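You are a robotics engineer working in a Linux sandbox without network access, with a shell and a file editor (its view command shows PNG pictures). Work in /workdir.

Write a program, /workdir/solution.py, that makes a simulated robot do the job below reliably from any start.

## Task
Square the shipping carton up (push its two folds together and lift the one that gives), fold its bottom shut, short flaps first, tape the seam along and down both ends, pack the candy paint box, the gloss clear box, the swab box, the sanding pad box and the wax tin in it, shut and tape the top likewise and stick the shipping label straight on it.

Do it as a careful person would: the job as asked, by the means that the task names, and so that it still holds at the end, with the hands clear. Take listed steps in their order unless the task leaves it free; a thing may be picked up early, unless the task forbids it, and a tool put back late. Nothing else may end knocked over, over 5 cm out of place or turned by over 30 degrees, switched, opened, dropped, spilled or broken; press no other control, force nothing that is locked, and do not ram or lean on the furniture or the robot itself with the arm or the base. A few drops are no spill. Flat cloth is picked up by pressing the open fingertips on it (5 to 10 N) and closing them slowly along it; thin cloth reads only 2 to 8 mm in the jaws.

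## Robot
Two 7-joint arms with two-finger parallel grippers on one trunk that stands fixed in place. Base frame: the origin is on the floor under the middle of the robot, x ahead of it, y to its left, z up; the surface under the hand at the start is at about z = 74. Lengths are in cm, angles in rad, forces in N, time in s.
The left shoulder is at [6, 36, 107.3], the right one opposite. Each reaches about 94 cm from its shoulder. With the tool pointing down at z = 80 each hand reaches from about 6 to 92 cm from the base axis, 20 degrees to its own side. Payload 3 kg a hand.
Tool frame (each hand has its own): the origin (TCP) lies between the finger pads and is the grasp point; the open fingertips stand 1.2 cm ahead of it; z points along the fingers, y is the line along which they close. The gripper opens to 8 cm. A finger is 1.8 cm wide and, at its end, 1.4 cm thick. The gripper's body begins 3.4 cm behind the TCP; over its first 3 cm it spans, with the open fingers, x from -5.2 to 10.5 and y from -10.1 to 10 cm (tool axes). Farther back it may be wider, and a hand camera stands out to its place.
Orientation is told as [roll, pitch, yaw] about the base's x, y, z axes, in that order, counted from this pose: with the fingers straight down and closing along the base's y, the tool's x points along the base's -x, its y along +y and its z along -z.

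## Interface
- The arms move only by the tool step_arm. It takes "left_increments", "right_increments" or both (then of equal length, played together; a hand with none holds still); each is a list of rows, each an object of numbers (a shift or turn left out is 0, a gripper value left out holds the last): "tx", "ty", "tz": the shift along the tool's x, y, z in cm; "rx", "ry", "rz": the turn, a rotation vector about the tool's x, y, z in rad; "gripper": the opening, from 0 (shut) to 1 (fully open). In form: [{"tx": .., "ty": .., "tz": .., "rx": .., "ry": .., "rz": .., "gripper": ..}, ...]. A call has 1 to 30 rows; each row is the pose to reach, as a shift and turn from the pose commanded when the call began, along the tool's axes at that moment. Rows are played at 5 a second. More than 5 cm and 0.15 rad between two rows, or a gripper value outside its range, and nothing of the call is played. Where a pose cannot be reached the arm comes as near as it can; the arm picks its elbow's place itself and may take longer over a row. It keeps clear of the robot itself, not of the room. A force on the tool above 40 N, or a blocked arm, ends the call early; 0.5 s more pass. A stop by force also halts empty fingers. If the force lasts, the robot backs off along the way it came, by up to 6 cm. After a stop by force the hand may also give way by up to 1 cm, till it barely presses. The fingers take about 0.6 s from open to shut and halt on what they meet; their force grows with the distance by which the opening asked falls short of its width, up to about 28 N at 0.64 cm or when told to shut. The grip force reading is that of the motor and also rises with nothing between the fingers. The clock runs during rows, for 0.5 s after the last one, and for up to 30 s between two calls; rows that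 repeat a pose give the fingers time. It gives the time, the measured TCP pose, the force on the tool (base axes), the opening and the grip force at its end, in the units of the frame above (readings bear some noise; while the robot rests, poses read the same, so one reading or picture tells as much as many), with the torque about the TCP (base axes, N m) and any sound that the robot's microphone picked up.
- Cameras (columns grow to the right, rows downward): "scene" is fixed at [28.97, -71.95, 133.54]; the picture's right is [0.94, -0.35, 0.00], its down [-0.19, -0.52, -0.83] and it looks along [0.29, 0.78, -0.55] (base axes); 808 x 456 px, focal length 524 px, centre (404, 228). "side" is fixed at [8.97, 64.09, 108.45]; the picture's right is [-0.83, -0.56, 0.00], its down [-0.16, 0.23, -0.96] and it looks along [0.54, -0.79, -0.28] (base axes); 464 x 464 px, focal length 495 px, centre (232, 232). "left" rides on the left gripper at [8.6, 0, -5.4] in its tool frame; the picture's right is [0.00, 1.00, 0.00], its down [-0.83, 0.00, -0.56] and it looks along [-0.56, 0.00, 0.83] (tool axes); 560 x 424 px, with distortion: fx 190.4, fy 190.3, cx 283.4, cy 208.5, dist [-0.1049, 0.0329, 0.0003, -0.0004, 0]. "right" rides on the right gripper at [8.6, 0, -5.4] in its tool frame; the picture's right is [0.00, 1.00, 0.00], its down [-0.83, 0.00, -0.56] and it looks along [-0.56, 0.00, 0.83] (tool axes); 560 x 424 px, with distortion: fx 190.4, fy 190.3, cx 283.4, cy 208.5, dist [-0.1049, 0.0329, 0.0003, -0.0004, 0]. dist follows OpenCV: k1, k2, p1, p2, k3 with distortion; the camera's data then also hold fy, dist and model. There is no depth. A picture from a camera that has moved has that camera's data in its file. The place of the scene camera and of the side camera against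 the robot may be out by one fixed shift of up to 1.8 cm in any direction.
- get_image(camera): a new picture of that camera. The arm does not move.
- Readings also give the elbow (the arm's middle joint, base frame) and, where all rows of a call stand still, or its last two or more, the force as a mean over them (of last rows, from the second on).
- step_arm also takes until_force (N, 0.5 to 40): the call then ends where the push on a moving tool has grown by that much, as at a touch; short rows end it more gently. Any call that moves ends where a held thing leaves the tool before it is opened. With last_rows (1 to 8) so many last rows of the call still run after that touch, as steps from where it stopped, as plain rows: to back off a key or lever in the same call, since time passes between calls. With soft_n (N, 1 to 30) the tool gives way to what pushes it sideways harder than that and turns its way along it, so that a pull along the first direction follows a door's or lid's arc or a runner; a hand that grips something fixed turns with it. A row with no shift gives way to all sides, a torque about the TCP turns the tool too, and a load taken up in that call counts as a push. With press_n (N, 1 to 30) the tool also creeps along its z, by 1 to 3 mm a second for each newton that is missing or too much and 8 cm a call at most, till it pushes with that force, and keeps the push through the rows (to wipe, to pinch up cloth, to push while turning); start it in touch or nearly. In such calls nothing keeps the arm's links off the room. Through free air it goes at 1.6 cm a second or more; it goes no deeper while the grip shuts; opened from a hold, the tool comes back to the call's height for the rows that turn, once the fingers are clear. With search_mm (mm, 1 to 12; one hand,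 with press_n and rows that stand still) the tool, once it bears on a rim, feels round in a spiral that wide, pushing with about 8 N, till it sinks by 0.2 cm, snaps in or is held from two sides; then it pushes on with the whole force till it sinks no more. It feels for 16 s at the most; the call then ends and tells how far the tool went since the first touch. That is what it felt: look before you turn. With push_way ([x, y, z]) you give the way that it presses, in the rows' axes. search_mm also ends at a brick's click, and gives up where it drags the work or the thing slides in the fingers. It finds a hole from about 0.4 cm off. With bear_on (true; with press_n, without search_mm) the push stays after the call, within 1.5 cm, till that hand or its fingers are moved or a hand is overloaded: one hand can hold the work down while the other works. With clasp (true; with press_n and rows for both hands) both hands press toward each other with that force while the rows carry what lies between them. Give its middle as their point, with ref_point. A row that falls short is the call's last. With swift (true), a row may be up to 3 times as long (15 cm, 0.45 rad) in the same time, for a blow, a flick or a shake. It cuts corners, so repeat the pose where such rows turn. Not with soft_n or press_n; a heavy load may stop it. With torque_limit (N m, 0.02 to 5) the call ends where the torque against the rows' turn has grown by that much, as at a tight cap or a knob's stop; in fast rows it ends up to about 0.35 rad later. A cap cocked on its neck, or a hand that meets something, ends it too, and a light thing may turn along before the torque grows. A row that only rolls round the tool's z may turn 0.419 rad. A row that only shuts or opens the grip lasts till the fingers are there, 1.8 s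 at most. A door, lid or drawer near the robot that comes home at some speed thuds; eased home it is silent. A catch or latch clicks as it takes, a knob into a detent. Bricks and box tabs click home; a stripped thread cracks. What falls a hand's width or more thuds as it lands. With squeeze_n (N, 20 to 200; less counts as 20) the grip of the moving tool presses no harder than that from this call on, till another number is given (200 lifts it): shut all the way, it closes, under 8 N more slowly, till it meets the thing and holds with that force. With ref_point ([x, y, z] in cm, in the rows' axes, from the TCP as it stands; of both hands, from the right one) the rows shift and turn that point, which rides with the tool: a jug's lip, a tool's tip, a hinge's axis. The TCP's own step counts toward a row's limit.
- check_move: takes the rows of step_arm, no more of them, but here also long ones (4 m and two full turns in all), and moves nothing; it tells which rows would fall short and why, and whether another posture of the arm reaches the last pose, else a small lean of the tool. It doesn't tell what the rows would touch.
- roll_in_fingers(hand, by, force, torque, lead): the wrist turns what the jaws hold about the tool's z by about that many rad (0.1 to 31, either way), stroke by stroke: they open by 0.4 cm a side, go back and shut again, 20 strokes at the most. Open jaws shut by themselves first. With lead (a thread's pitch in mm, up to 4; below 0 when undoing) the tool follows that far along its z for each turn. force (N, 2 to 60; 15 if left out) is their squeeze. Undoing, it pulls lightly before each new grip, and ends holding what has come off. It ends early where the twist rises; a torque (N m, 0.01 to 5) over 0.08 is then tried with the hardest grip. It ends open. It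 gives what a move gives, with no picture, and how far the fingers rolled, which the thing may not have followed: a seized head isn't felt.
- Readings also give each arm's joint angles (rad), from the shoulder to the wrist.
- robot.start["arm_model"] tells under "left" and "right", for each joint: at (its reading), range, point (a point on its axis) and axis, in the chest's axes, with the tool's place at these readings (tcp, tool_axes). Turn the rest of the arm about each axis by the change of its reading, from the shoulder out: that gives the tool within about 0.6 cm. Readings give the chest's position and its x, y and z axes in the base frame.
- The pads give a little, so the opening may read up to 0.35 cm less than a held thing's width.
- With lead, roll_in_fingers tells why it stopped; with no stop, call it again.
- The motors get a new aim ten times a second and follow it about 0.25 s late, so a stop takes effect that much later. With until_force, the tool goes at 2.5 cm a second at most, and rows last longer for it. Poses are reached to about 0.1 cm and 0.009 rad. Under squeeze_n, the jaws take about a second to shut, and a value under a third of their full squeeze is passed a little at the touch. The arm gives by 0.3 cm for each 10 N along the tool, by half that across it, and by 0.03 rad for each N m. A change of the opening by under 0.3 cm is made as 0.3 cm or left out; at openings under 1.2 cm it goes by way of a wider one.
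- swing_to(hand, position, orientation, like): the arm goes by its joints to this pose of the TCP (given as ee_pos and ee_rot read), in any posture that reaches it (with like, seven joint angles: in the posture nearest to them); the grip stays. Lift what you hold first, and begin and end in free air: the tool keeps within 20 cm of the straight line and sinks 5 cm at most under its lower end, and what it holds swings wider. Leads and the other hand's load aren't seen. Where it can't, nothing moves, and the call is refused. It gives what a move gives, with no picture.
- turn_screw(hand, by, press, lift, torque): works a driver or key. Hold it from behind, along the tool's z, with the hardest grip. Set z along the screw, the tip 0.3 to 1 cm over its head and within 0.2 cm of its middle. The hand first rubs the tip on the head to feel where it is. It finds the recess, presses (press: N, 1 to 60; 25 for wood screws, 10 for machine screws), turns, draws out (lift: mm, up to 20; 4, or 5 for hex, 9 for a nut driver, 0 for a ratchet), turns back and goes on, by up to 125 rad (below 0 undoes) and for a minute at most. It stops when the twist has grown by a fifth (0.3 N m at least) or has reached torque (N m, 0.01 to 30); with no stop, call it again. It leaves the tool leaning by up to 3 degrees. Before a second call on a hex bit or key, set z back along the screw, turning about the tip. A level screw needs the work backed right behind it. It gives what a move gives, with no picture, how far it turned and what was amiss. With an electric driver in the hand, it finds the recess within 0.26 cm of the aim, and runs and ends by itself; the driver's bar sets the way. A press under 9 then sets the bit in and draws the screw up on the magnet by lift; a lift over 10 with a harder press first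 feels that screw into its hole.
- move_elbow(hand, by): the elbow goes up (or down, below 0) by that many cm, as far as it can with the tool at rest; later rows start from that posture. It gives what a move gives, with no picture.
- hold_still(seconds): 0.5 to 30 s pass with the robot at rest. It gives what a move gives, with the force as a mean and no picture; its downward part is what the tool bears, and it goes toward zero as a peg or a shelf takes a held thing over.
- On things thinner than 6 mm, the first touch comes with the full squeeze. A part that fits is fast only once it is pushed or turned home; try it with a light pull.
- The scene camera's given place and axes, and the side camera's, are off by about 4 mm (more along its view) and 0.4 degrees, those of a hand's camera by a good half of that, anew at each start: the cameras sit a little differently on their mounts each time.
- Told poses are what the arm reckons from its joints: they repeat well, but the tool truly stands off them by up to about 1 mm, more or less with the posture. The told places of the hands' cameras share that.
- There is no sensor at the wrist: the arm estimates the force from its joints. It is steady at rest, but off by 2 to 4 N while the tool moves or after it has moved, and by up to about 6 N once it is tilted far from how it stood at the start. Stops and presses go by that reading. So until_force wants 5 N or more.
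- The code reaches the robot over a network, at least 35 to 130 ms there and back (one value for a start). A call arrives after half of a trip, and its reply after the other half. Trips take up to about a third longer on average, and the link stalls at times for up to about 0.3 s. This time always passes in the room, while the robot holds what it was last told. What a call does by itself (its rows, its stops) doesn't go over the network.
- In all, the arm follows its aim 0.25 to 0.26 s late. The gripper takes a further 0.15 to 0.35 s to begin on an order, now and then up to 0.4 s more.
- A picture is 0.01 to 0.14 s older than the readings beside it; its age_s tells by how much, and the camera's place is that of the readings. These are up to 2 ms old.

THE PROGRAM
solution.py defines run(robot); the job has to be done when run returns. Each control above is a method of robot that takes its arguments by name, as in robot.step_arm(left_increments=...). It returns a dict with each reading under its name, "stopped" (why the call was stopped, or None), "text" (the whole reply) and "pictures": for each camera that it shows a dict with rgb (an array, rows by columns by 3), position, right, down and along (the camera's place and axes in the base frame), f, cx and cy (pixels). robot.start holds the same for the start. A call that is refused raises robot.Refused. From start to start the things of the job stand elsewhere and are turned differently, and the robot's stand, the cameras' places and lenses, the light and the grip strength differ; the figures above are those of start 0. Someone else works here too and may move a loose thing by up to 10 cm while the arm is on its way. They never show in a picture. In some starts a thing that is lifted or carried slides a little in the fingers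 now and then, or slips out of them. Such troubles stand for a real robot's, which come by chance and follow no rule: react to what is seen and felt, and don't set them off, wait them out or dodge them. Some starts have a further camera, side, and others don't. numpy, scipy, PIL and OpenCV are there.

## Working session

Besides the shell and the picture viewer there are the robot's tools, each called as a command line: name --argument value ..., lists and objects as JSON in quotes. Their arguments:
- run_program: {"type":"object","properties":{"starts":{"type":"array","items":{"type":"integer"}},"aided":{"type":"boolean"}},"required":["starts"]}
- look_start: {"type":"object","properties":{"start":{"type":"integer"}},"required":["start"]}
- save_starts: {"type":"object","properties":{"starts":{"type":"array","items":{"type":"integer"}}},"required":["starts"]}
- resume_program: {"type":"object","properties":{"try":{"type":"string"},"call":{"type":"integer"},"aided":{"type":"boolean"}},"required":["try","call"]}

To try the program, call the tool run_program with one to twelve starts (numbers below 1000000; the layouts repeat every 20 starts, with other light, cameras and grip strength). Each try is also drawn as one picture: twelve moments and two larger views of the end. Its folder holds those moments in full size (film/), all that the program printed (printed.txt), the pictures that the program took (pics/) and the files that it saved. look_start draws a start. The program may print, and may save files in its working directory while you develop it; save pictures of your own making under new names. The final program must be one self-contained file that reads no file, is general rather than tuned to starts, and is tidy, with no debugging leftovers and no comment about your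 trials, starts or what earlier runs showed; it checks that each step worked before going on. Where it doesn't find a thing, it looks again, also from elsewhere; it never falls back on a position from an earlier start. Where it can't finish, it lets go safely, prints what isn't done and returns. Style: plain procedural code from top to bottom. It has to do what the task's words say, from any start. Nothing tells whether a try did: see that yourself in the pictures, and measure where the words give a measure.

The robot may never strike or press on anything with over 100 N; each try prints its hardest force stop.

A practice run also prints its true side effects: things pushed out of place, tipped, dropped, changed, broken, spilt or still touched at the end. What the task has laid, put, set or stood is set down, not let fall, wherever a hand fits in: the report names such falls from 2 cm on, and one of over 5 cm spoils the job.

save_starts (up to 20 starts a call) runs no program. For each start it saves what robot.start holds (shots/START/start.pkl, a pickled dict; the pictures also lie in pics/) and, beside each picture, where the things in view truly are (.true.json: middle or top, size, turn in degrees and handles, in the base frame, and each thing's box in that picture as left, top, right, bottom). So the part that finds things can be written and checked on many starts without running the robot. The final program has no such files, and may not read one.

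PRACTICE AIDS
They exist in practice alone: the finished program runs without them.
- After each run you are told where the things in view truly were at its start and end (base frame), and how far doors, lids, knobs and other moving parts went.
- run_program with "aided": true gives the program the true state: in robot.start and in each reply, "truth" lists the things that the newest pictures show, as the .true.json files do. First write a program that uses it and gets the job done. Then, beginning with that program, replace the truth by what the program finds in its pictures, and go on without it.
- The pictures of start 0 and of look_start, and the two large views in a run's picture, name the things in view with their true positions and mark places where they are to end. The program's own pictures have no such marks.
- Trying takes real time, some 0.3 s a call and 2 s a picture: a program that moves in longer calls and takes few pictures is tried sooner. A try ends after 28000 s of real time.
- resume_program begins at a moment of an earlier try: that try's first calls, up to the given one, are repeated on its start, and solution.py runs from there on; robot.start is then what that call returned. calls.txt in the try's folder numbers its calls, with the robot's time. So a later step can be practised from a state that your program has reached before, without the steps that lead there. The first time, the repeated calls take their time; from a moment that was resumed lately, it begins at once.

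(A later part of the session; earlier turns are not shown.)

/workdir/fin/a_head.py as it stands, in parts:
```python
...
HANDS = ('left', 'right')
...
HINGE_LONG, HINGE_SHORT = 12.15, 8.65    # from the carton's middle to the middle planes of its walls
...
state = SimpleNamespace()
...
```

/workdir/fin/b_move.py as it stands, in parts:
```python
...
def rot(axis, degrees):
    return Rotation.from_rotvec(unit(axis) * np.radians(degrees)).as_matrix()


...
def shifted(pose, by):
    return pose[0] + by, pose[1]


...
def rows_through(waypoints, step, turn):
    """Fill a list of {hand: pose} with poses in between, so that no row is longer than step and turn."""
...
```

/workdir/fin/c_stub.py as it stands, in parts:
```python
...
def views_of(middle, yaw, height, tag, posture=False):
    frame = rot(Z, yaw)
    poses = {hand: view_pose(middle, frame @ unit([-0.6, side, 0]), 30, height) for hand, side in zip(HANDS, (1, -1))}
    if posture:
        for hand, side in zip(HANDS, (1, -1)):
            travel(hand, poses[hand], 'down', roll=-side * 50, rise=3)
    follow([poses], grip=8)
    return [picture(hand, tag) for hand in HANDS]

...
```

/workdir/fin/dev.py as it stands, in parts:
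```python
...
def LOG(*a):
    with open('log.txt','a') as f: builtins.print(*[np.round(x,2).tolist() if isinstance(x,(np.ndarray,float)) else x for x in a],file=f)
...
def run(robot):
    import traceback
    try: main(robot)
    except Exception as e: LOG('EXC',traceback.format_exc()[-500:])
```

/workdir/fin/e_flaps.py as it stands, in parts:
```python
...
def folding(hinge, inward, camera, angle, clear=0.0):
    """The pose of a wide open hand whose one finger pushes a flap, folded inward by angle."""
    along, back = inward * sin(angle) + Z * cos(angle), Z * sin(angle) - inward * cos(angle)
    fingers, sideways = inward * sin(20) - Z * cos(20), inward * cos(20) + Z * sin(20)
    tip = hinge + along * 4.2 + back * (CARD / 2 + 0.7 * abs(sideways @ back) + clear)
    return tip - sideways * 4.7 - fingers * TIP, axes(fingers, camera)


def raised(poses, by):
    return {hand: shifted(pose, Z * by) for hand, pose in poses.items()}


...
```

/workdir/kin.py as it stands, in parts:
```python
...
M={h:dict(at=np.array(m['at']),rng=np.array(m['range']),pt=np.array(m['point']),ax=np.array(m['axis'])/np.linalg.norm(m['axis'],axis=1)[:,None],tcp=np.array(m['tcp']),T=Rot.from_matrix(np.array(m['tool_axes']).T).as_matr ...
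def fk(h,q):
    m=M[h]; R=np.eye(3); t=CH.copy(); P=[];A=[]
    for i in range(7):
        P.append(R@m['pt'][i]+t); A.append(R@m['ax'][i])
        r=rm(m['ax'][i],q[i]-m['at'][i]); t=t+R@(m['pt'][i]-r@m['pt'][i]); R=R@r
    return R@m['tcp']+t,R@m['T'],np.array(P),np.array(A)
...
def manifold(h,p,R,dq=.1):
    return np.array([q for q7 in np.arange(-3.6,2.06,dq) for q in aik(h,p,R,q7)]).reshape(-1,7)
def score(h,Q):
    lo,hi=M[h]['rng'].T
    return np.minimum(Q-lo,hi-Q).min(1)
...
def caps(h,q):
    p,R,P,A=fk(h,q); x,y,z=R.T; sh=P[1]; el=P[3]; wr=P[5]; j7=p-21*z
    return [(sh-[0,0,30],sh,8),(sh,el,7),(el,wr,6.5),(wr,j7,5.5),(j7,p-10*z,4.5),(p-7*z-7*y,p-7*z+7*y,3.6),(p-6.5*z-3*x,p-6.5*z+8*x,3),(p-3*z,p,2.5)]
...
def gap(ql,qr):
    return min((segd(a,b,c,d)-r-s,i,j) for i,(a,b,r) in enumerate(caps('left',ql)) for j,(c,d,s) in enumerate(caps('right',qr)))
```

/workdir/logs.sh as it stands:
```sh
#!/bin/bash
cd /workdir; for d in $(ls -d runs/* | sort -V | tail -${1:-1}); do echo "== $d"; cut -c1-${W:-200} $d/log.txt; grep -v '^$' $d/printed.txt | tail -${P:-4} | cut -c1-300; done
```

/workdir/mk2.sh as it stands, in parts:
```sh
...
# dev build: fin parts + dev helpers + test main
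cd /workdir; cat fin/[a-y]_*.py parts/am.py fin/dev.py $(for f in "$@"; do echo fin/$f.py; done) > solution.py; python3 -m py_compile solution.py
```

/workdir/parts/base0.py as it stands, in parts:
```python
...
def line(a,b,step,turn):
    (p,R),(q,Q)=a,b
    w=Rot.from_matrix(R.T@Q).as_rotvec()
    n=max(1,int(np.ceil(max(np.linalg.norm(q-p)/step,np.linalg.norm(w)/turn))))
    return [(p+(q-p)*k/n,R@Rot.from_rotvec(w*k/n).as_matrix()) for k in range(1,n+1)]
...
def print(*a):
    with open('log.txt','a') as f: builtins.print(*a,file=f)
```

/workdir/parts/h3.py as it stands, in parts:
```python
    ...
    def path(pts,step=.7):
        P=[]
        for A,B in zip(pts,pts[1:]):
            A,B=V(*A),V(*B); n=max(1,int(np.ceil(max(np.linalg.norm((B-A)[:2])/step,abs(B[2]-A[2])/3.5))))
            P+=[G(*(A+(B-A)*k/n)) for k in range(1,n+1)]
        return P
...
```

```bash
cd /workdir; W=400 ./logs.sh 1
```

```text
== runs/046_start4
flat [47.47, -16.71, 74.0] 12.0
slide {'left': 0.78, 'right': 1.04} L[-0.1, 0.4, 4.5] R[-1.5, 1.0, 7.9]
flat [44.6, -15.2, 74.0] 0.0
pinch 26.6 1.01 th [2.0] c [44.7, -6.7, 74.2] yaw -90.0 tilt 0 L[0.3, 22.8, 5.0] R[-2.0, -28.2, 2.0]
open 10.0 th [9.6] c [44.7, -6.6, 74.2] yaw -90.0 tilt 0 L[2.3, 18.5, 1.9] R[0.4, -21.3, 1.6]
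open 60.0 th [60.0] c [44.6, -16.6, 74.5] yaw -90.0 tilt 1 L[0.6, 2.1, 0.7] R[-1.3, -1.4, 0.7]
open 100.0 th [100.6] c [44.6, -17.1, 76.7] yaw -90.0 tilt 12 L[1.1, -0.6, -0.5] R[-0.2, -1.3, 0.9]
back th [50.0] c [44.6, -16.8, 74.2] yaw -90.0 tilt 0 L[0.8, -1.9, 0.4] R[-0.8, -0.2, -0.2]
free th [49.8] c [44.6, -16.7, 74.2] yaw -90.0 tilt 0 L[-0.1, -1.9, 0.5] R[-0.9, -0.3, 0.2]
over th [134.7] c [44.6, -15.8, 82.7] yaw -90.0 tilt 46 L[0.1, 0.4, -0.2] R[-0.3, -1.4, 0.6]
98 th [109.1] c [44.6, -17.9, 74.2] yaw -90.0 tilt 0 L[0.6, -2.8, 1.5] R[-0.3, -0.8, -0.5]
rest th [89.0] c [44.6, -17.9, 74.2] yaw -90.0 tilt 0 L[-0.2, -3.2, 0.5] R[-0.2, 0.3, -0.4]
lying th [89.0] c [44.6, -17.9, 74.2] yaw -90.0 tilt 0 L[1.2, -1.4, 0.5] R[0.6, 2.1, -0.8] bB=0.1 bT=0.0 lB=0.0 rB=0.0 rT=-0.0 [-1.54, 0.4, 2.47, 2.43, -0.28, 1.05, 0.09] [0.78, -1.13, -0.65, 2.82, -0.59, 1.4, -0.44]
reach [0.43, 0.05, 0.08, 2.54, 1.91, 1.06, 0.35] [-0.04, 0.07, -0.48, 2.52, 1.06, 1.61, 0.3]
clasp 12.15 5.7
clasp 12.05 8.05
rolled [0.26, 0.3, 0.02, 2.36, 1.72, 1.43, 1.87] [0.1, 0.55, -0.28, 1.96, 1.14, 1.96, 1.91] L[-2.1, 3.3, 0.1] R[-0.3, -7.6, -0.6]
down L[0.1, 2.5, 1.4] R[-0.1, -5.3, -0.4]
stand th [87.9] c [42.4, -11.2, 87.6] yaw -80.0 tilt 90 L[-0.7, 0.5, 1.9] R[-0.5, 0.4, 0.0] bB=0.1 fB=0.0 lB=0.0 lT=0.0 rB=0.0 rT=-0.0 [0.36, -0.42, 0.36, 2.35, 0.16, 1.2, -0.22] [0.33, -0.56, -0.14, 2.49, -0.09, 1.22, -0.97]
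short L[0.6, -4.3, 5.7] R[-1.2, 2.0, 4.3] [0.27, 0.21, 0.38, 2.42, 0.57, 0.3, 0.28] [0.29, 0.16, -0.11, 2.4, 0.62, 0.68, -0.5]
short th [89.6] c [42.5, -11.6, 87.6] yaw -80.0 tilt 90 L[1.2, -2.3, 1.8] R[0.7, 0.7, -0.2] bB=0.1 fB=0.0 lB=88.8 lT=0.0 rB=86.8 rT=-0.0 [0.4, -0.41, 0.32, 2.35, 0.14, 1.2, -0.21] [0.35, -0.57, -0.16, 2.49, -0.1, 1.21, -0.97]
aside [0.45, -0.48, 0.52, 2.81, -0.13, 0.61, -0.35] [0.32, 0.65, -0.25, 1.32, 0.12, 1.54, -1.68]
EXC n.py", line 512, in run
    try: main(robot)
         ~~~~^^^^^^^
  File "solution.py", line 528, in main
    fold_long_flaps(at_height(middle, TOP_INVERTED), yaw)
    ~~~~~~~~~~~~~~~^^^^^^^^^^^^^^^^^^^^^^^^^^^^^^^^^^^^^^
  File "solution.py", line 476, in fold_long_flaps
    follow([hands(0, 2)], step=2.5)
    ~~~~~~^^^^^^^^^^^^^^^^^^^^^^^^^
  File "solution.py", line 152, in follow
    raise Trouble('a move ended early: ' + stop)
<run_path>.Trouble: a move ended early: a pose was out of reach
```

```bash
cd /workdir; python3 - <<'EOF'
s=open('fin/dev.py').read()
s=s.replace("except Exception as e: LOG('EXC',traceback.format_exc()[-500:])","""except Exception as e:
        LOG('EXC',' < '.join(f'{f.name}:{f.line[:60]}' for f in traceback.extract_tb(e.__traceback__)[::-1][:4]),repr(e))
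        LOG(' | '.join(l for l in state.last['text'].split('\\n') if not l.startswith(('time_s','chest','left_ft','right_ft','left_grip','right_grip','left_elb','right_elb'))))""")
open('fin/dev.py','w').write(s)
EOF
sed -i 's/roll=-side \* 50/roll=-50/' fin/c_stub.py
tail -12 runs/046_start4/calls.txt; grep -rh "other arm" runs/*/log.txt | head -3 | cut -c1-400; cat kin.py; cat tmp/k5.py | head -40
```

```text
68 123.0 s step_arm
69 128.8 s step_arm
70 137.4 s hold_still
71 139.8 s step_arm
72 141.4 s step_arm
73 143.6 s step_arm
74 143.7 s get_image
75 143.8 s get_image
76 143.9 s get_image
77 146.2 s step_arm
78 147.7 s step_arm
79 150.7 s step_arm
!! ['left hand out of reach, approached as far as the arm can: row 4 (row 4: the arm would meet the other arm; short by 0.4 cm and 0.0 rad)']
!! ['left hand out of reach, approached as far as the arm can: row 3 (row 3: the arm would meet the other arm; short by 0.4 cm and 0.0 rad)']
!! ['left hand out of reach, approached as far as the arm can: row 4 (row 4: the arm would meet the other arm; short by 0.7 cm and 0.0 rad)']
import numpy as np, pickle
from scipy.spatial.transform import Rotation as Rot
AM=pickle.load(open('/workdir/shots/0/start.pkl','rb'))['arm_model']
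CH=np.array([0,0,107.31])
def rm(a,t):
    K=np.array([[0,-a[2],a[1]],[a[2],0,-a[0]],[-a[1],a[0],0]]); return np.eye(3)+np.sin(t)*K+(1-np.cos(t))*K@K
M={h:dict(at=np.array(m['at']),rng=np.array(m['range']),pt=np.array(m['point']),ax=np.array(m['axis'])/np.linalg.norm(m['axis'],axis=1)[:,None],tcp=np.array(m['tcp']),T=Rot.from_matrix(np.array(m['tool_axes']).T).as_matrix()) for h,m in AM.items()}
def fk(h,q):
    m=M[h]; R=np.eye(3); t=CH.copy(); P=[];A=[]
    for i in range(7):
        P.append(R@m['pt'][i]+t); A.append(R@m['ax'][i])
        r=rm(m['ax'][i],q[i]-m['at'][i]); t=t+R@(m['pt'][i]-r@m['pt'][i]); R=R@r
    return R@m['tcp']+t,R@m['T'],np.array(P),np.array(A)
def ik(h,p,R,q,it=60,null=0.03):
    m=M[h]; q=np.array(q,float); lo,hi=m['rng'].T; mid=(lo+hi)/2
    for k in range(it):
        a,B,P,A=fk(h,q); e=np.r_[(p-a)/30,Rot.from_matrix(R@B.T).as_rotvec()]
        if k>3 and np.linalg.norm(e)<1e-4: break
        J=np.vstack([np.cross(A,a-P).T/30,A.T]); Jp=J.T@np.linalg.inv(J@J.T+1e-3*np.eye(6))
        d=Jp@e
        if k<3: x=(q-mid)/(hi-mid); d+=(np.eye(7)-Jp@J)@(-null*x**5*8)
        d*=min(1,.3/(np.abs(d).max()+1e-9)); q=np.clip(q+d,lo,hi)
    a,B,P,A=fk(h,q)
    return q,float(np.linalg.norm(p-a)+30*np.linalg.norm(Rot.from_matrix(R@B.T).as_rotvec()))
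def margin(h,q):
    lo,hi=M[h]['rng'].T; d=np.minimum(q-lo,hi-q); return round(float(d.min()),2),int(d.argmin())+1
def follow(h,path,q,null=0.03):
    out=[]
    for p,R in path:
        q,e=ik(h,p,R,q,null=null); out.append((q,e))
    return out
def postures(h,p,R,n=40,seed=0):
    rng=np.random.default_rng(seed); lo,hi=M[h]['rng'].T; out=[]
    for k in range(n):
        q=lo+(hi-lo)*rng.random(7); q[0]*=.5;q[1]*=.6; q[2]*=.5
        for _ in range(8): q,e=ik(h,p,R,q,it=25,null=.3)
        if e<.05 and not any(np.abs(q-o).max()<.4 for o in out): out.append(q)
    return out

def _s1(a,u,v):
    u=u-a*(a@u); v=v-a*(a@v); return np.arctan2(a@np.cross(u,v),u@v)
def _s2(a,b,u,v):
    """rot(a,t1) rot(b,t2) u = v"""
    d=a@b; al=(d*(b@u)-a@v)/(d*d-1); be=(d*(a@v)-b@u)/(d*d-1); c=np.cross(a,b)
    g=(u@u-al*al-be*be-2*al*be*d)/(c@c)
    if g<0: return []
    return [(_s1(a,z,v),_s1(b,u,z)) for z in (al*a+be*b+s*np.sqrt(g)*c for s in (1,-1))]
def aik(h,p,R,q7):
    m=M[h]; ax=m['ax']; pt=m['pt']; S_=pt[0]; W=pt[5]; lo,hi=m['rng'].T
    RG=R@m['T'].T; tG=p-CH-RG@m['tcp']
    r7=rm(ax[6],q7-m['at'][6]); t7=pt[6]-r7@pt[6]
    RG2=RG@r7.T; tG2=tG-RG2@t7
    d=np.linalg.norm(RG2@W+tG2-S_)
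    a=ax[3]; u=W-pt[3]; v=S_-pt[3]; up=u-a*(a@u); vp=v-a*(a@v); d2=d*d-(a@(u-v))**2
    c=(up@up+vp@vp-d2)/(2*np.linalg.norm(up)*np.linalg.norm(vp)); out=[]
    if abs(c)>1: return out
    for t4 in (_s1(a,up,vp)+s*np.arccos(c) for s in (1,-1)):
        t4=(t4+m['at'][3]+np.pi/2)%(2*np.pi)-np.pi/2-m['at'][3]
        if not lo[3]<t4+m['at'][3]<hi[3]: continue
        r4=rm(a,t4); s4=r4.T@(S_-pt[3])+pt[3]; sg=RG2.T@(S_-tG2)
        for t5,t6 in _s2(ax[4],ax[5],sg-W,s4-W):
            R3=RG2@(r4@rm(ax[4],t5)@rm(ax[5],t6)).T
            for t1,t2 in _s2(ax[0],ax[1],ax[2],R3@ax[2]):
                r=(rm(ax[0],t1)@rm(ax[1],t2)).T@R3; e=np.cross(ax[2],[.3,.9,.1]); t3=_s1(ax[2],e,r@e)
                q=np.array([t1,t2,t3,t4,t5,t6,0])+m['at']; q[6]=q7
                q=(q-(lo+hi)/2+np.pi)%(2*np.pi)-np.pi+(lo+hi)/2
                if np.all(q>lo)&np.all(q<hi): out.append(q)
    return out
def manifold(h,p,R,dq=.1):
    return np.array([q for q7 in np.arange(-3.6,2.06,dq) for q in aik(h,p,R,q7)]).reshape(-1,7)
def score(h,Q):
    lo,hi=M[h]['rng'].T
    return np.minimum(Q-lo,hi-Q).min(1)
def best_path(h,path,dq=.12,jump=.75,ok=None):
    prev=None; back=[]; Ms=[]
    for i,(p,R) in enumerate(path):
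        Q=manifold(h,p,R,dq)
        if ok is not None and len(Q): Q=Q[[ok(q) for q in Q]]
        if not len(Q): return -1-i,None
        s=score(h,Q); Ms.append(Q)
        if prev is None: val=s; cost=np.zeros(len(Q))
        else:
            D=np.abs(Q[:,None]-prev[None]).max(2); V_=np.where(D<jump,val[None],-9); C_=cost[None]+D**2
            j=(V_-1e-3*C_).argmax(1); k=np.arange(len(Q)); val=np.minimum(s,V_[k,j]); cost=C_[k,j]; back.append(j)
            if val.max()<-1: return -1-i,None
        prev=Q
    j=(val-1e-3*cost).argmax(); best=val[j]; out=[Ms[-1][j]]
    for B,Q in zip(back[::-1],Ms[-2::-1]): j=B[j]; out.append(Q[j])
    return best,np.array(out[::-1])
def caps(h,q):
    p,R,P,A=fk(h,q); x,y,z=R.T; sh=P[1]; el=P[3]; wr=P[5]; j7=p-21*z
    return [(sh-[0,0,30],sh,8),(sh,el,7),(el,wr,6.5),(wr,j7,5.5),(j7,p-10*z,4.5),(p-7*z-7*y,p-7*z+7*y,3.6),(p-6.5*z-3*x,p-6.5*z+8*x,3),(p-3*z,p,2.5)]
def segd(a,b,c,d):
    t=np.linspace(0,1,12)[:,None]; P=a+(b-a)*t; e=d-c; s=np.clip((P-c)@e/(e@e+1e-9),0,1)[:,None]
    return np.linalg.norm(P-c-s*e,axis=1).min()
def gap(ql,qr):
    return min((segd(a,b,c,d)-r-s,i,j) for i,(a,b,r) in enumerate(caps('left',ql)) for j,(c,d,s) in enumerate(caps('right',qr)))
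import sys; sys.path.insert(0,'tmp'); from k1 import *
np.set_printoptions(precision=2,suppress=True,linewidth=200)
def fine(pts,C,psi,beta,ds=.5,da=2.8):
    t=np.array([np.cos(np.radians(psi)),np.sin(np.radians(psi)),0]); out=[]; idx=[]
    for A,B in zip(pts,pts[1:]):
        A,B=np.array(A,float),np.array(B,float); n=max(1,int(np.ceil(max(np.linalg.norm((B-A)[:2])/ds,abs(B[2]-A[2])/da))))
        for k in range(1,n+1):
            s,z,a=A+(B-A)*k/n; out.append(gp(np.array(C)+t*s+Z*z,t,a,beta,1,5.0))
        idx.append(len(out)-1)
    return out,idx
def dls(h,p,R,q,W=np.ones(7),null=0,it=8):
    m=M[h]; lo,hi=m['rng'].T; mid=(lo+hi)/2; q=np.array(q,float)
    for k in range(it):
        a,B,P,A=fk(h,q); e=np.r_[(p-a)/100,Rot.from_matrix(R@B.T).as_rotvec()]
        if k and np.linalg.norm(e)<1e-4: break
        J=np.vstack([np.cross(A,a-P).T/100,A.T]); Jp=(J*W).T@np.linalg.inv((J*W)@J.T+1e-6*np.eye(6)); d=Jp@e
        if k==0 and null: x=(q-mid)/(hi-mid); d+=(np.eye(7)-Jp@J)@(-null*x)
        q=np.clip(q+d*min(1,.3/np.abs(d).max()),lo,hi)
    return q,np.linalg.norm(e)
if __name__=='__main__':
    pts=[(-13.25,-3.5,52),(-13.25,-2,52),(-13.25,-.6,52),(-13.1,.2,46),(-12.7,.75,38),(-12,1.0,30),(-9,1.0,20),(-5,1.0,10),(-1,1.0,2),(4,1,-12)]
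    P,idx=fine(pts,(53,-12,92.9),105,35.7)
    for null in (0,.02,.1):
        q=np.array([-1.81,1.35,1.35,2.52,-0.76,0.1,0.12]); print(null)
        for i,(p,R) in enumerate(P):
            q,e=dls('right',p,R,q,null=null)
            if i in idx: print(q,round(e,3))
```

```bash
cd /workdir; cat > tmp/ld.py <<'EOF'
# load fin parts as a module for offline use
import glob,sys,types,pickle,numpy as np
sys.path.insert(0,'/workdir'); sys.path.insert(0,'/workdir/tmp')
src=''.join(open(f).read() for f in sorted(glob.glob('/workdir/fin/[a-y]_*.py')))
exec(compile(src,'fin','exec'))
import kin
np.set_printoptions(precision=2,suppress=True,linewidth=200)
def dls(h,p,R,q,it=8):
    m=kin.M[h]; lo,hi=m['rng'].T; q=np.array(q,float)
    for k in range(it):
        a,B,P,A=kin.fk(h,q); e=np.r_[(p-a)/100,Rotation.from_matrix(R@B.T).as_rotvec()]
        if k and np.linalg.norm(e)<1e-4: break
        J=np.vstack([np.cross(A,a-P).T/100,A.T]); d=J.T@np.linalg.inv(J@J.T+1e-6*np.eye(6))@e
        q=np.clip(q+d*min(1,.3/np.abs(d).max()),lo,hi)
    return q,np.linalg.norm(e)
def LOG(*a): print(*a)
EOF
cat > tmp/g1.py <<'EOF'
from ld import *
middle=np.array([51,-10,92.9]); across,along,_=rot(Z,10).T
for front in (1,-1):
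  for top in (92.9,84.5):
    middle[2]=top
    def hands(angle, clear=0.0, aside=0.0):
        return {hand: shifted(folding(middle - across * side*front * HINGE_SHORT - Z * 0.2, across * side*front, along * side, angle, clear), along * side * aside) for hand, side in zip(HANDS, (1, -1))}
    q={'left':[0.4,-0.41,0.32,2.35,0.14,1.2,-0.21],'right':[0.35,-0.57,-0.16,2.49,-0.1,1.21,-0.97]}
    state.aim={h:kin.fk(h,q[h])[:2] for h in HANDS}
    for w in [raised(hands(0,2,24),14),raised(hands(0,2,20),2),hands(0,2,10),hands(0,2),hands(45),hands(90),raised(hands(35),10)]:
        for row in rows_through([w],2,.05):
            for h in HANDS: q[h],e=dls(h,*row[h],q[h])
        state.aim=w; print(front,top,q['left'],q['right'],np.round(kin.gap(q['left'],q['right']),1))
EOF
cd tmp; python3 g1.py
```

```text
1 92.9 [ 0.55 -0.8   0.34  2.73 -0.06  0.99 -0.55] [ 0.26  0.64 -0.28  1.03  0.11  1.83 -1.73] [29.5  3.   1. ]
1 92.9 [ 0.44 -0.48  0.53  2.82 -0.13  0.6  -0.35] [ 0.33  0.65 -0.26  1.33  0.13  1.53 -1.68] [24.5  3.   1. ]
1 92.9 [ 0.25 -0.13  0.77  2.53 -0.41  0.62 -0.04] [ 0.43  0.67 -0.21  1.33  0.16  1.5  -1.54] [12.5  3.   1. ]
1 92.9 [ 0.31  0.24  0.82  2.17 -0.71  0.84  0.2 ] [ 0.53  0.74 -0.17  1.21  0.18  1.54 -1.4 ] [0.3 3.  1. ]
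1 92.9 [ 0.27  0.31  0.77  2.11 -0.77  0.82  0.15] [ 0.58  0.55 -0.17  1.55  0.17  1.39 -1.39] [1.2 3.  2. ]
1 92.9 [ 0.29  0.38  0.72  2.09 -0.85  0.79  0.19] [ 0.59  0.54 -0.17  1.65  0.18  1.3  -1.4 ] [1.7 3.  2. ]
1 92.9 [ 0.2   0.11  0.86  2.05 -0.51  0.96 -0.06] [ 0.57  0.5  -0.18  1.36  0.16  1.63 -1.37] [-2.5  3.   2. ]
1 84.5 [ 0.52 -0.69  0.41  2.88 -0.07  0.73 -0.48] [ 0.28  0.64 -0.27  1.25  0.11  1.62 -1.73] [29.3  3.   1. ]
1 84.5 [ 0.13 -0.25  0.8   2.85 -0.42  0.33 -0.07] [ 0.32  0.73 -0.24  1.41  0.14  1.37 -1.68] [25.8  3.   1. ]
1 84.5 [-0.01  0.22  0.99  2.49 -0.99  0.61  0.41] [ 0.42  0.77 -0.19  1.39  0.17  1.35 -1.55] [14.7  3.   1. ]
1 84.5 [ 0.23  0.51  0.9   2.15 -1.07  0.85  0.46] [ 0.52  0.83 -0.15  1.28  0.19  1.39 -1.41] [3.9 3.  1. ]
1 84.5 [ 0.19  0.57  0.84  2.09 -1.11  0.83  0.38] [ 0.56  0.66 -0.15  1.6   0.19  1.24 -1.41] [4.3 3.  2. ]
1 84.5 [ 0.22  0.64  0.79  2.05 -1.18  0.81  0.4 ] [ 0.57  0.66 -0.14  1.67  0.2   1.16 -1.42] [3. 5. 5.]
1 84.5 [ 0.04  0.35  1.04  2.1  -0.83  0.91  0.18] [ 0.56  0.55 -0.16  1.49  0.17  1.45 -1.39] [0.7 3.  2. ]
-1 92.9 [ 0.23  0.36  0.06  1.46  0.13  1.64 -1.12] [ 0.33 -1.01 -0.36  2.86 -0.34  0.92 -1.51] [46.6  5.   5. ]
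-1 92.9 [ 0.27  0.49  0.08  1.57  0.14  1.39 -1.1 ] [ 0.32 -0.8  -0.36  3.04 -0.44  0.49 -1.37] [39.8  5.   5. ]
-1 92.9 [ 0.37  0.71  0.12  1.28  0.13  1.44 -0.96] [ 0.52 -0.65 -0.19  3.04 -0.47  0.39 -0.99] [23.2  5.   5. ]
-1 92.9 [ 0.5   1.19  0.18  0.43  0.07  1.78 -0.8 ] [ 0.64 -0.48  0.03  2.96 -0.41  0.38 -0.71] [15.8  2.   5. ]
-1 92.9 [ 0.65  1.73  0.18  0.1   0.1   2.38 -0.7 ] [ 0.58 -0.28  0.01  2.82 -0.46  0.31 -0.74] [7.6 2.  7. ]
-1 92.9 [ 0.67  1.73  0.18  0.1   0.1   2.39 -0.69] [ 0.5  -0.15  0.05  2.78 -0.58  0.22 -0.65] [4.2 2.  5. ]
-1 92.9 [ 0.57  1.22  0.17  0.11  0.1   2.05 -0.71] [ 0.68 -0.55 -0.02  2.73 -0.28  0.66 -0.89] [7.5 5.  5. ]
-1 84.5 [ 0.22  0.4   0.07  1.62  0.13  1.44 -1.14] [ 0.27 -0.88 -0.41  3.03 -0.4   0.64 -1.51] [46.6  5.   5. ]
-1 84.5 [ 0.26  0.59  0.09  1.64  0.13  1.22 -1.11] [ 0.23 -0.37 -0.39  3.04 -0.72  0.04 -1.18] [39.5  5.   5. ]
-1 84.5 [ 0.37  0.8   0.12  1.34  0.12  1.29 -0.98] [-0.1  -0.21  0.29  3.03 -1.04 -0.06 -0.5 ] [24.2  5.   5. ]
-1 84.5 [ 0.5   1.16  0.14  0.7   0.11  1.55 -0.84] [ 0.02 -0.16  0.54  2.92 -0.93  0.06 -0.25] [17.1  5.   5. ]
-1 84.5 [ 0.51  0.91  0.15  1.18  0.13  1.31 -0.83] [-0.13  0.03  0.6   2.73 -1.17  0.13 -0.13] [6.1 5.  5. ]
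-1 84.5 [ 0.52  0.9   0.16  1.27  0.13  1.23 -0.83] [-0.12  0.2   0.55  2.61 -1.49  0.18  0.12] [3. 5. 5.]
-1 84.5 [ 0.5   0.83  0.16  1.05  0.13  1.52 -0.8 ] [ 0.3  -0.39  0.37  2.84 -0.07  0.35 -1.01] [7.5 5.  5. ]
```

```bash
cd /workdir; cat > tmp/g2.py <<'EOF'
from ld import *
middle=np.array([51,-10,92.9]); across,along,_=rot(Z,10).T
for top in (92.9,84.5):
    middle[2]=top
    def hands(angle, clear=0.0, aside=0.0):
        return {hand: shifted(folding(middle - across * side * HINGE_SHORT - Z * 0.2, across * side, along * side, angle, clear), along * side * aside) for hand, side in zip(HANDS, (1, -1))}
    W=[raised(hands(0,2,18),8),raised(hands(0,2,18),2),hands(0,2),hands(45),hands(90),hands(35),raised(hands(25),4),raised(hands(25,0,18),8)]
    state.aim=W[0]; rows=rows_through(W[1:],3,.08)
    paths={}
    for h in HANDS:
        Q=kin.manifold(h,*W[0][h],.12); out=[]
        for q0 in Q:
            if abs(q0[0])>2.3: continue
            q=q0; P=[]; 
            for r in rows: q,e=dls(h,*r[h],q); P.append(q)
            P=np.array(P); m=kin.score(h,P).min()
            low=min(min(c[0][2],c[1][2])-c[2] for qq in P[::4] for c in kin.caps(h,qq)[1:4])
            if m>.2 and low>92: out.append((m,q0,P[::3],low))
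        paths[h]=out; print(h,len(out))
    res=[]
    ref={'left':np.array([0.5,-0.4,0.5,2.7,-0.1,0.7,-0.35]),'right':np.array([0.33,0.65,-0.26,1.33,0.13,1.53,-1.68])}
    for h in HANDS: paths[h]=sorted(paths[h],key=lambda o:np.abs(o[1]-ref[h]).max())[:14]
    for a in paths['left']:
        for b in paths['right']:
            g=min(kin.gap(x,y)[0] for x,y in zip(a[2][2:8],b[2][2:8])); res.append((g,a,b))
    res.sort(key=lambda r:-(min(r[0],6)+3*min(r[1][0],r[2][0],.5)-.5*max(np.abs(r[1][1]-ref['left']).max(),np.abs(r[2][1]-ref['right']).max())))
    for g,a,b in res[:6]: print(top,round(g,1),a[1],round(a[0],2),round(a[3]),b[1],round(b[0],2),round(b[3]))
EOF
cd tmp; time python3 g2.py
```

```text
left 17
right 10
92.9 3.0 [-0.12 -0.96  1.07  2.65  0.65  0.94 -0.96] 0.32 100 [-0.14  0.65  0.47  1.22 -0.24  1.68 -1.44] 0.93 100
92.9 3.0 [-0.22 -1.11  1.14  2.63  0.82  1.06 -1.08] 0.35 100 [-0.14  0.65  0.47  1.22 -0.24  1.68 -1.44] 0.93 100
92.9 3.0 [-0.32 -1.32  1.18  2.6   0.98  1.22 -1.2 ] 0.37 100 [-0.14  0.65  0.47  1.22 -0.24  1.68 -1.44] 0.93 100
92.9 3.0 [-0.32 -1.32  1.18  2.6   0.98  1.22 -1.2 ] 0.37 100 [-0.36  0.76  0.85  1.2  -0.47  1.74 -1.32] 0.82 100
92.9 3.0 [ 1.04 -0.47 -0.06  2.67 -0.47  0.86 -0.12] 0.3 100 [-0.14  0.65  0.47  1.22 -0.24  1.68 -1.44] 0.93 100
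92.9 3.0 [-0.02 -0.83  0.99  2.66  0.49  0.87 -0.84] 0.3 100 [-0.14  0.65  0.47  1.22 -0.24  1.68 -1.44] 0.93 100
left 16
right 10
84.5 3.0 [ 0.38 -0.36  0.6   2.78 -0.23  0.53 -0.24] 0.25 98 [ 0.41  0.68 -0.33  1.36  0.19  1.49 -1.68] 0.89 98
84.5 3.0 [ 0.61 -0.32  0.35  2.77 -0.4   0.56 -0.12] 0.26 98 [ 0.41  0.68 -0.33  1.36  0.19  1.49 -1.68] 0.89 98
84.5 3.0 [ 0.61 -0.32  0.35  2.77 -0.4   0.56 -0.12] 0.26 98 [ 0.14  0.65  0.04  1.36 -0.02  1.48 -1.56] 0.9 98
84.5 3.0 [ 0.38 -0.36  0.6   2.78 -0.23  0.53 -0.24] 0.25 98 [ 0.14  0.65  0.04  1.36 -0.02  1.48 -1.56] 0.9 98
84.5 3.0 [ 0.93 -0.3   0.01  2.75 -0.57  0.6   0.  ] 0.27 98 [ 0.14  0.65  0.04  1.36 -0.02  1.48 -1.56] 0.9 98
84.5 3.0 [ 0.93 -0.3   0.01  2.75 -0.57  0.6   0.  ] 0.27 98 [ 0.41  0.68 -0.33  1.36  0.19  1.49 -1.68] 0.89 98
real	0m5.854s
user	0m5.:00s
sys	0m0.052s
```

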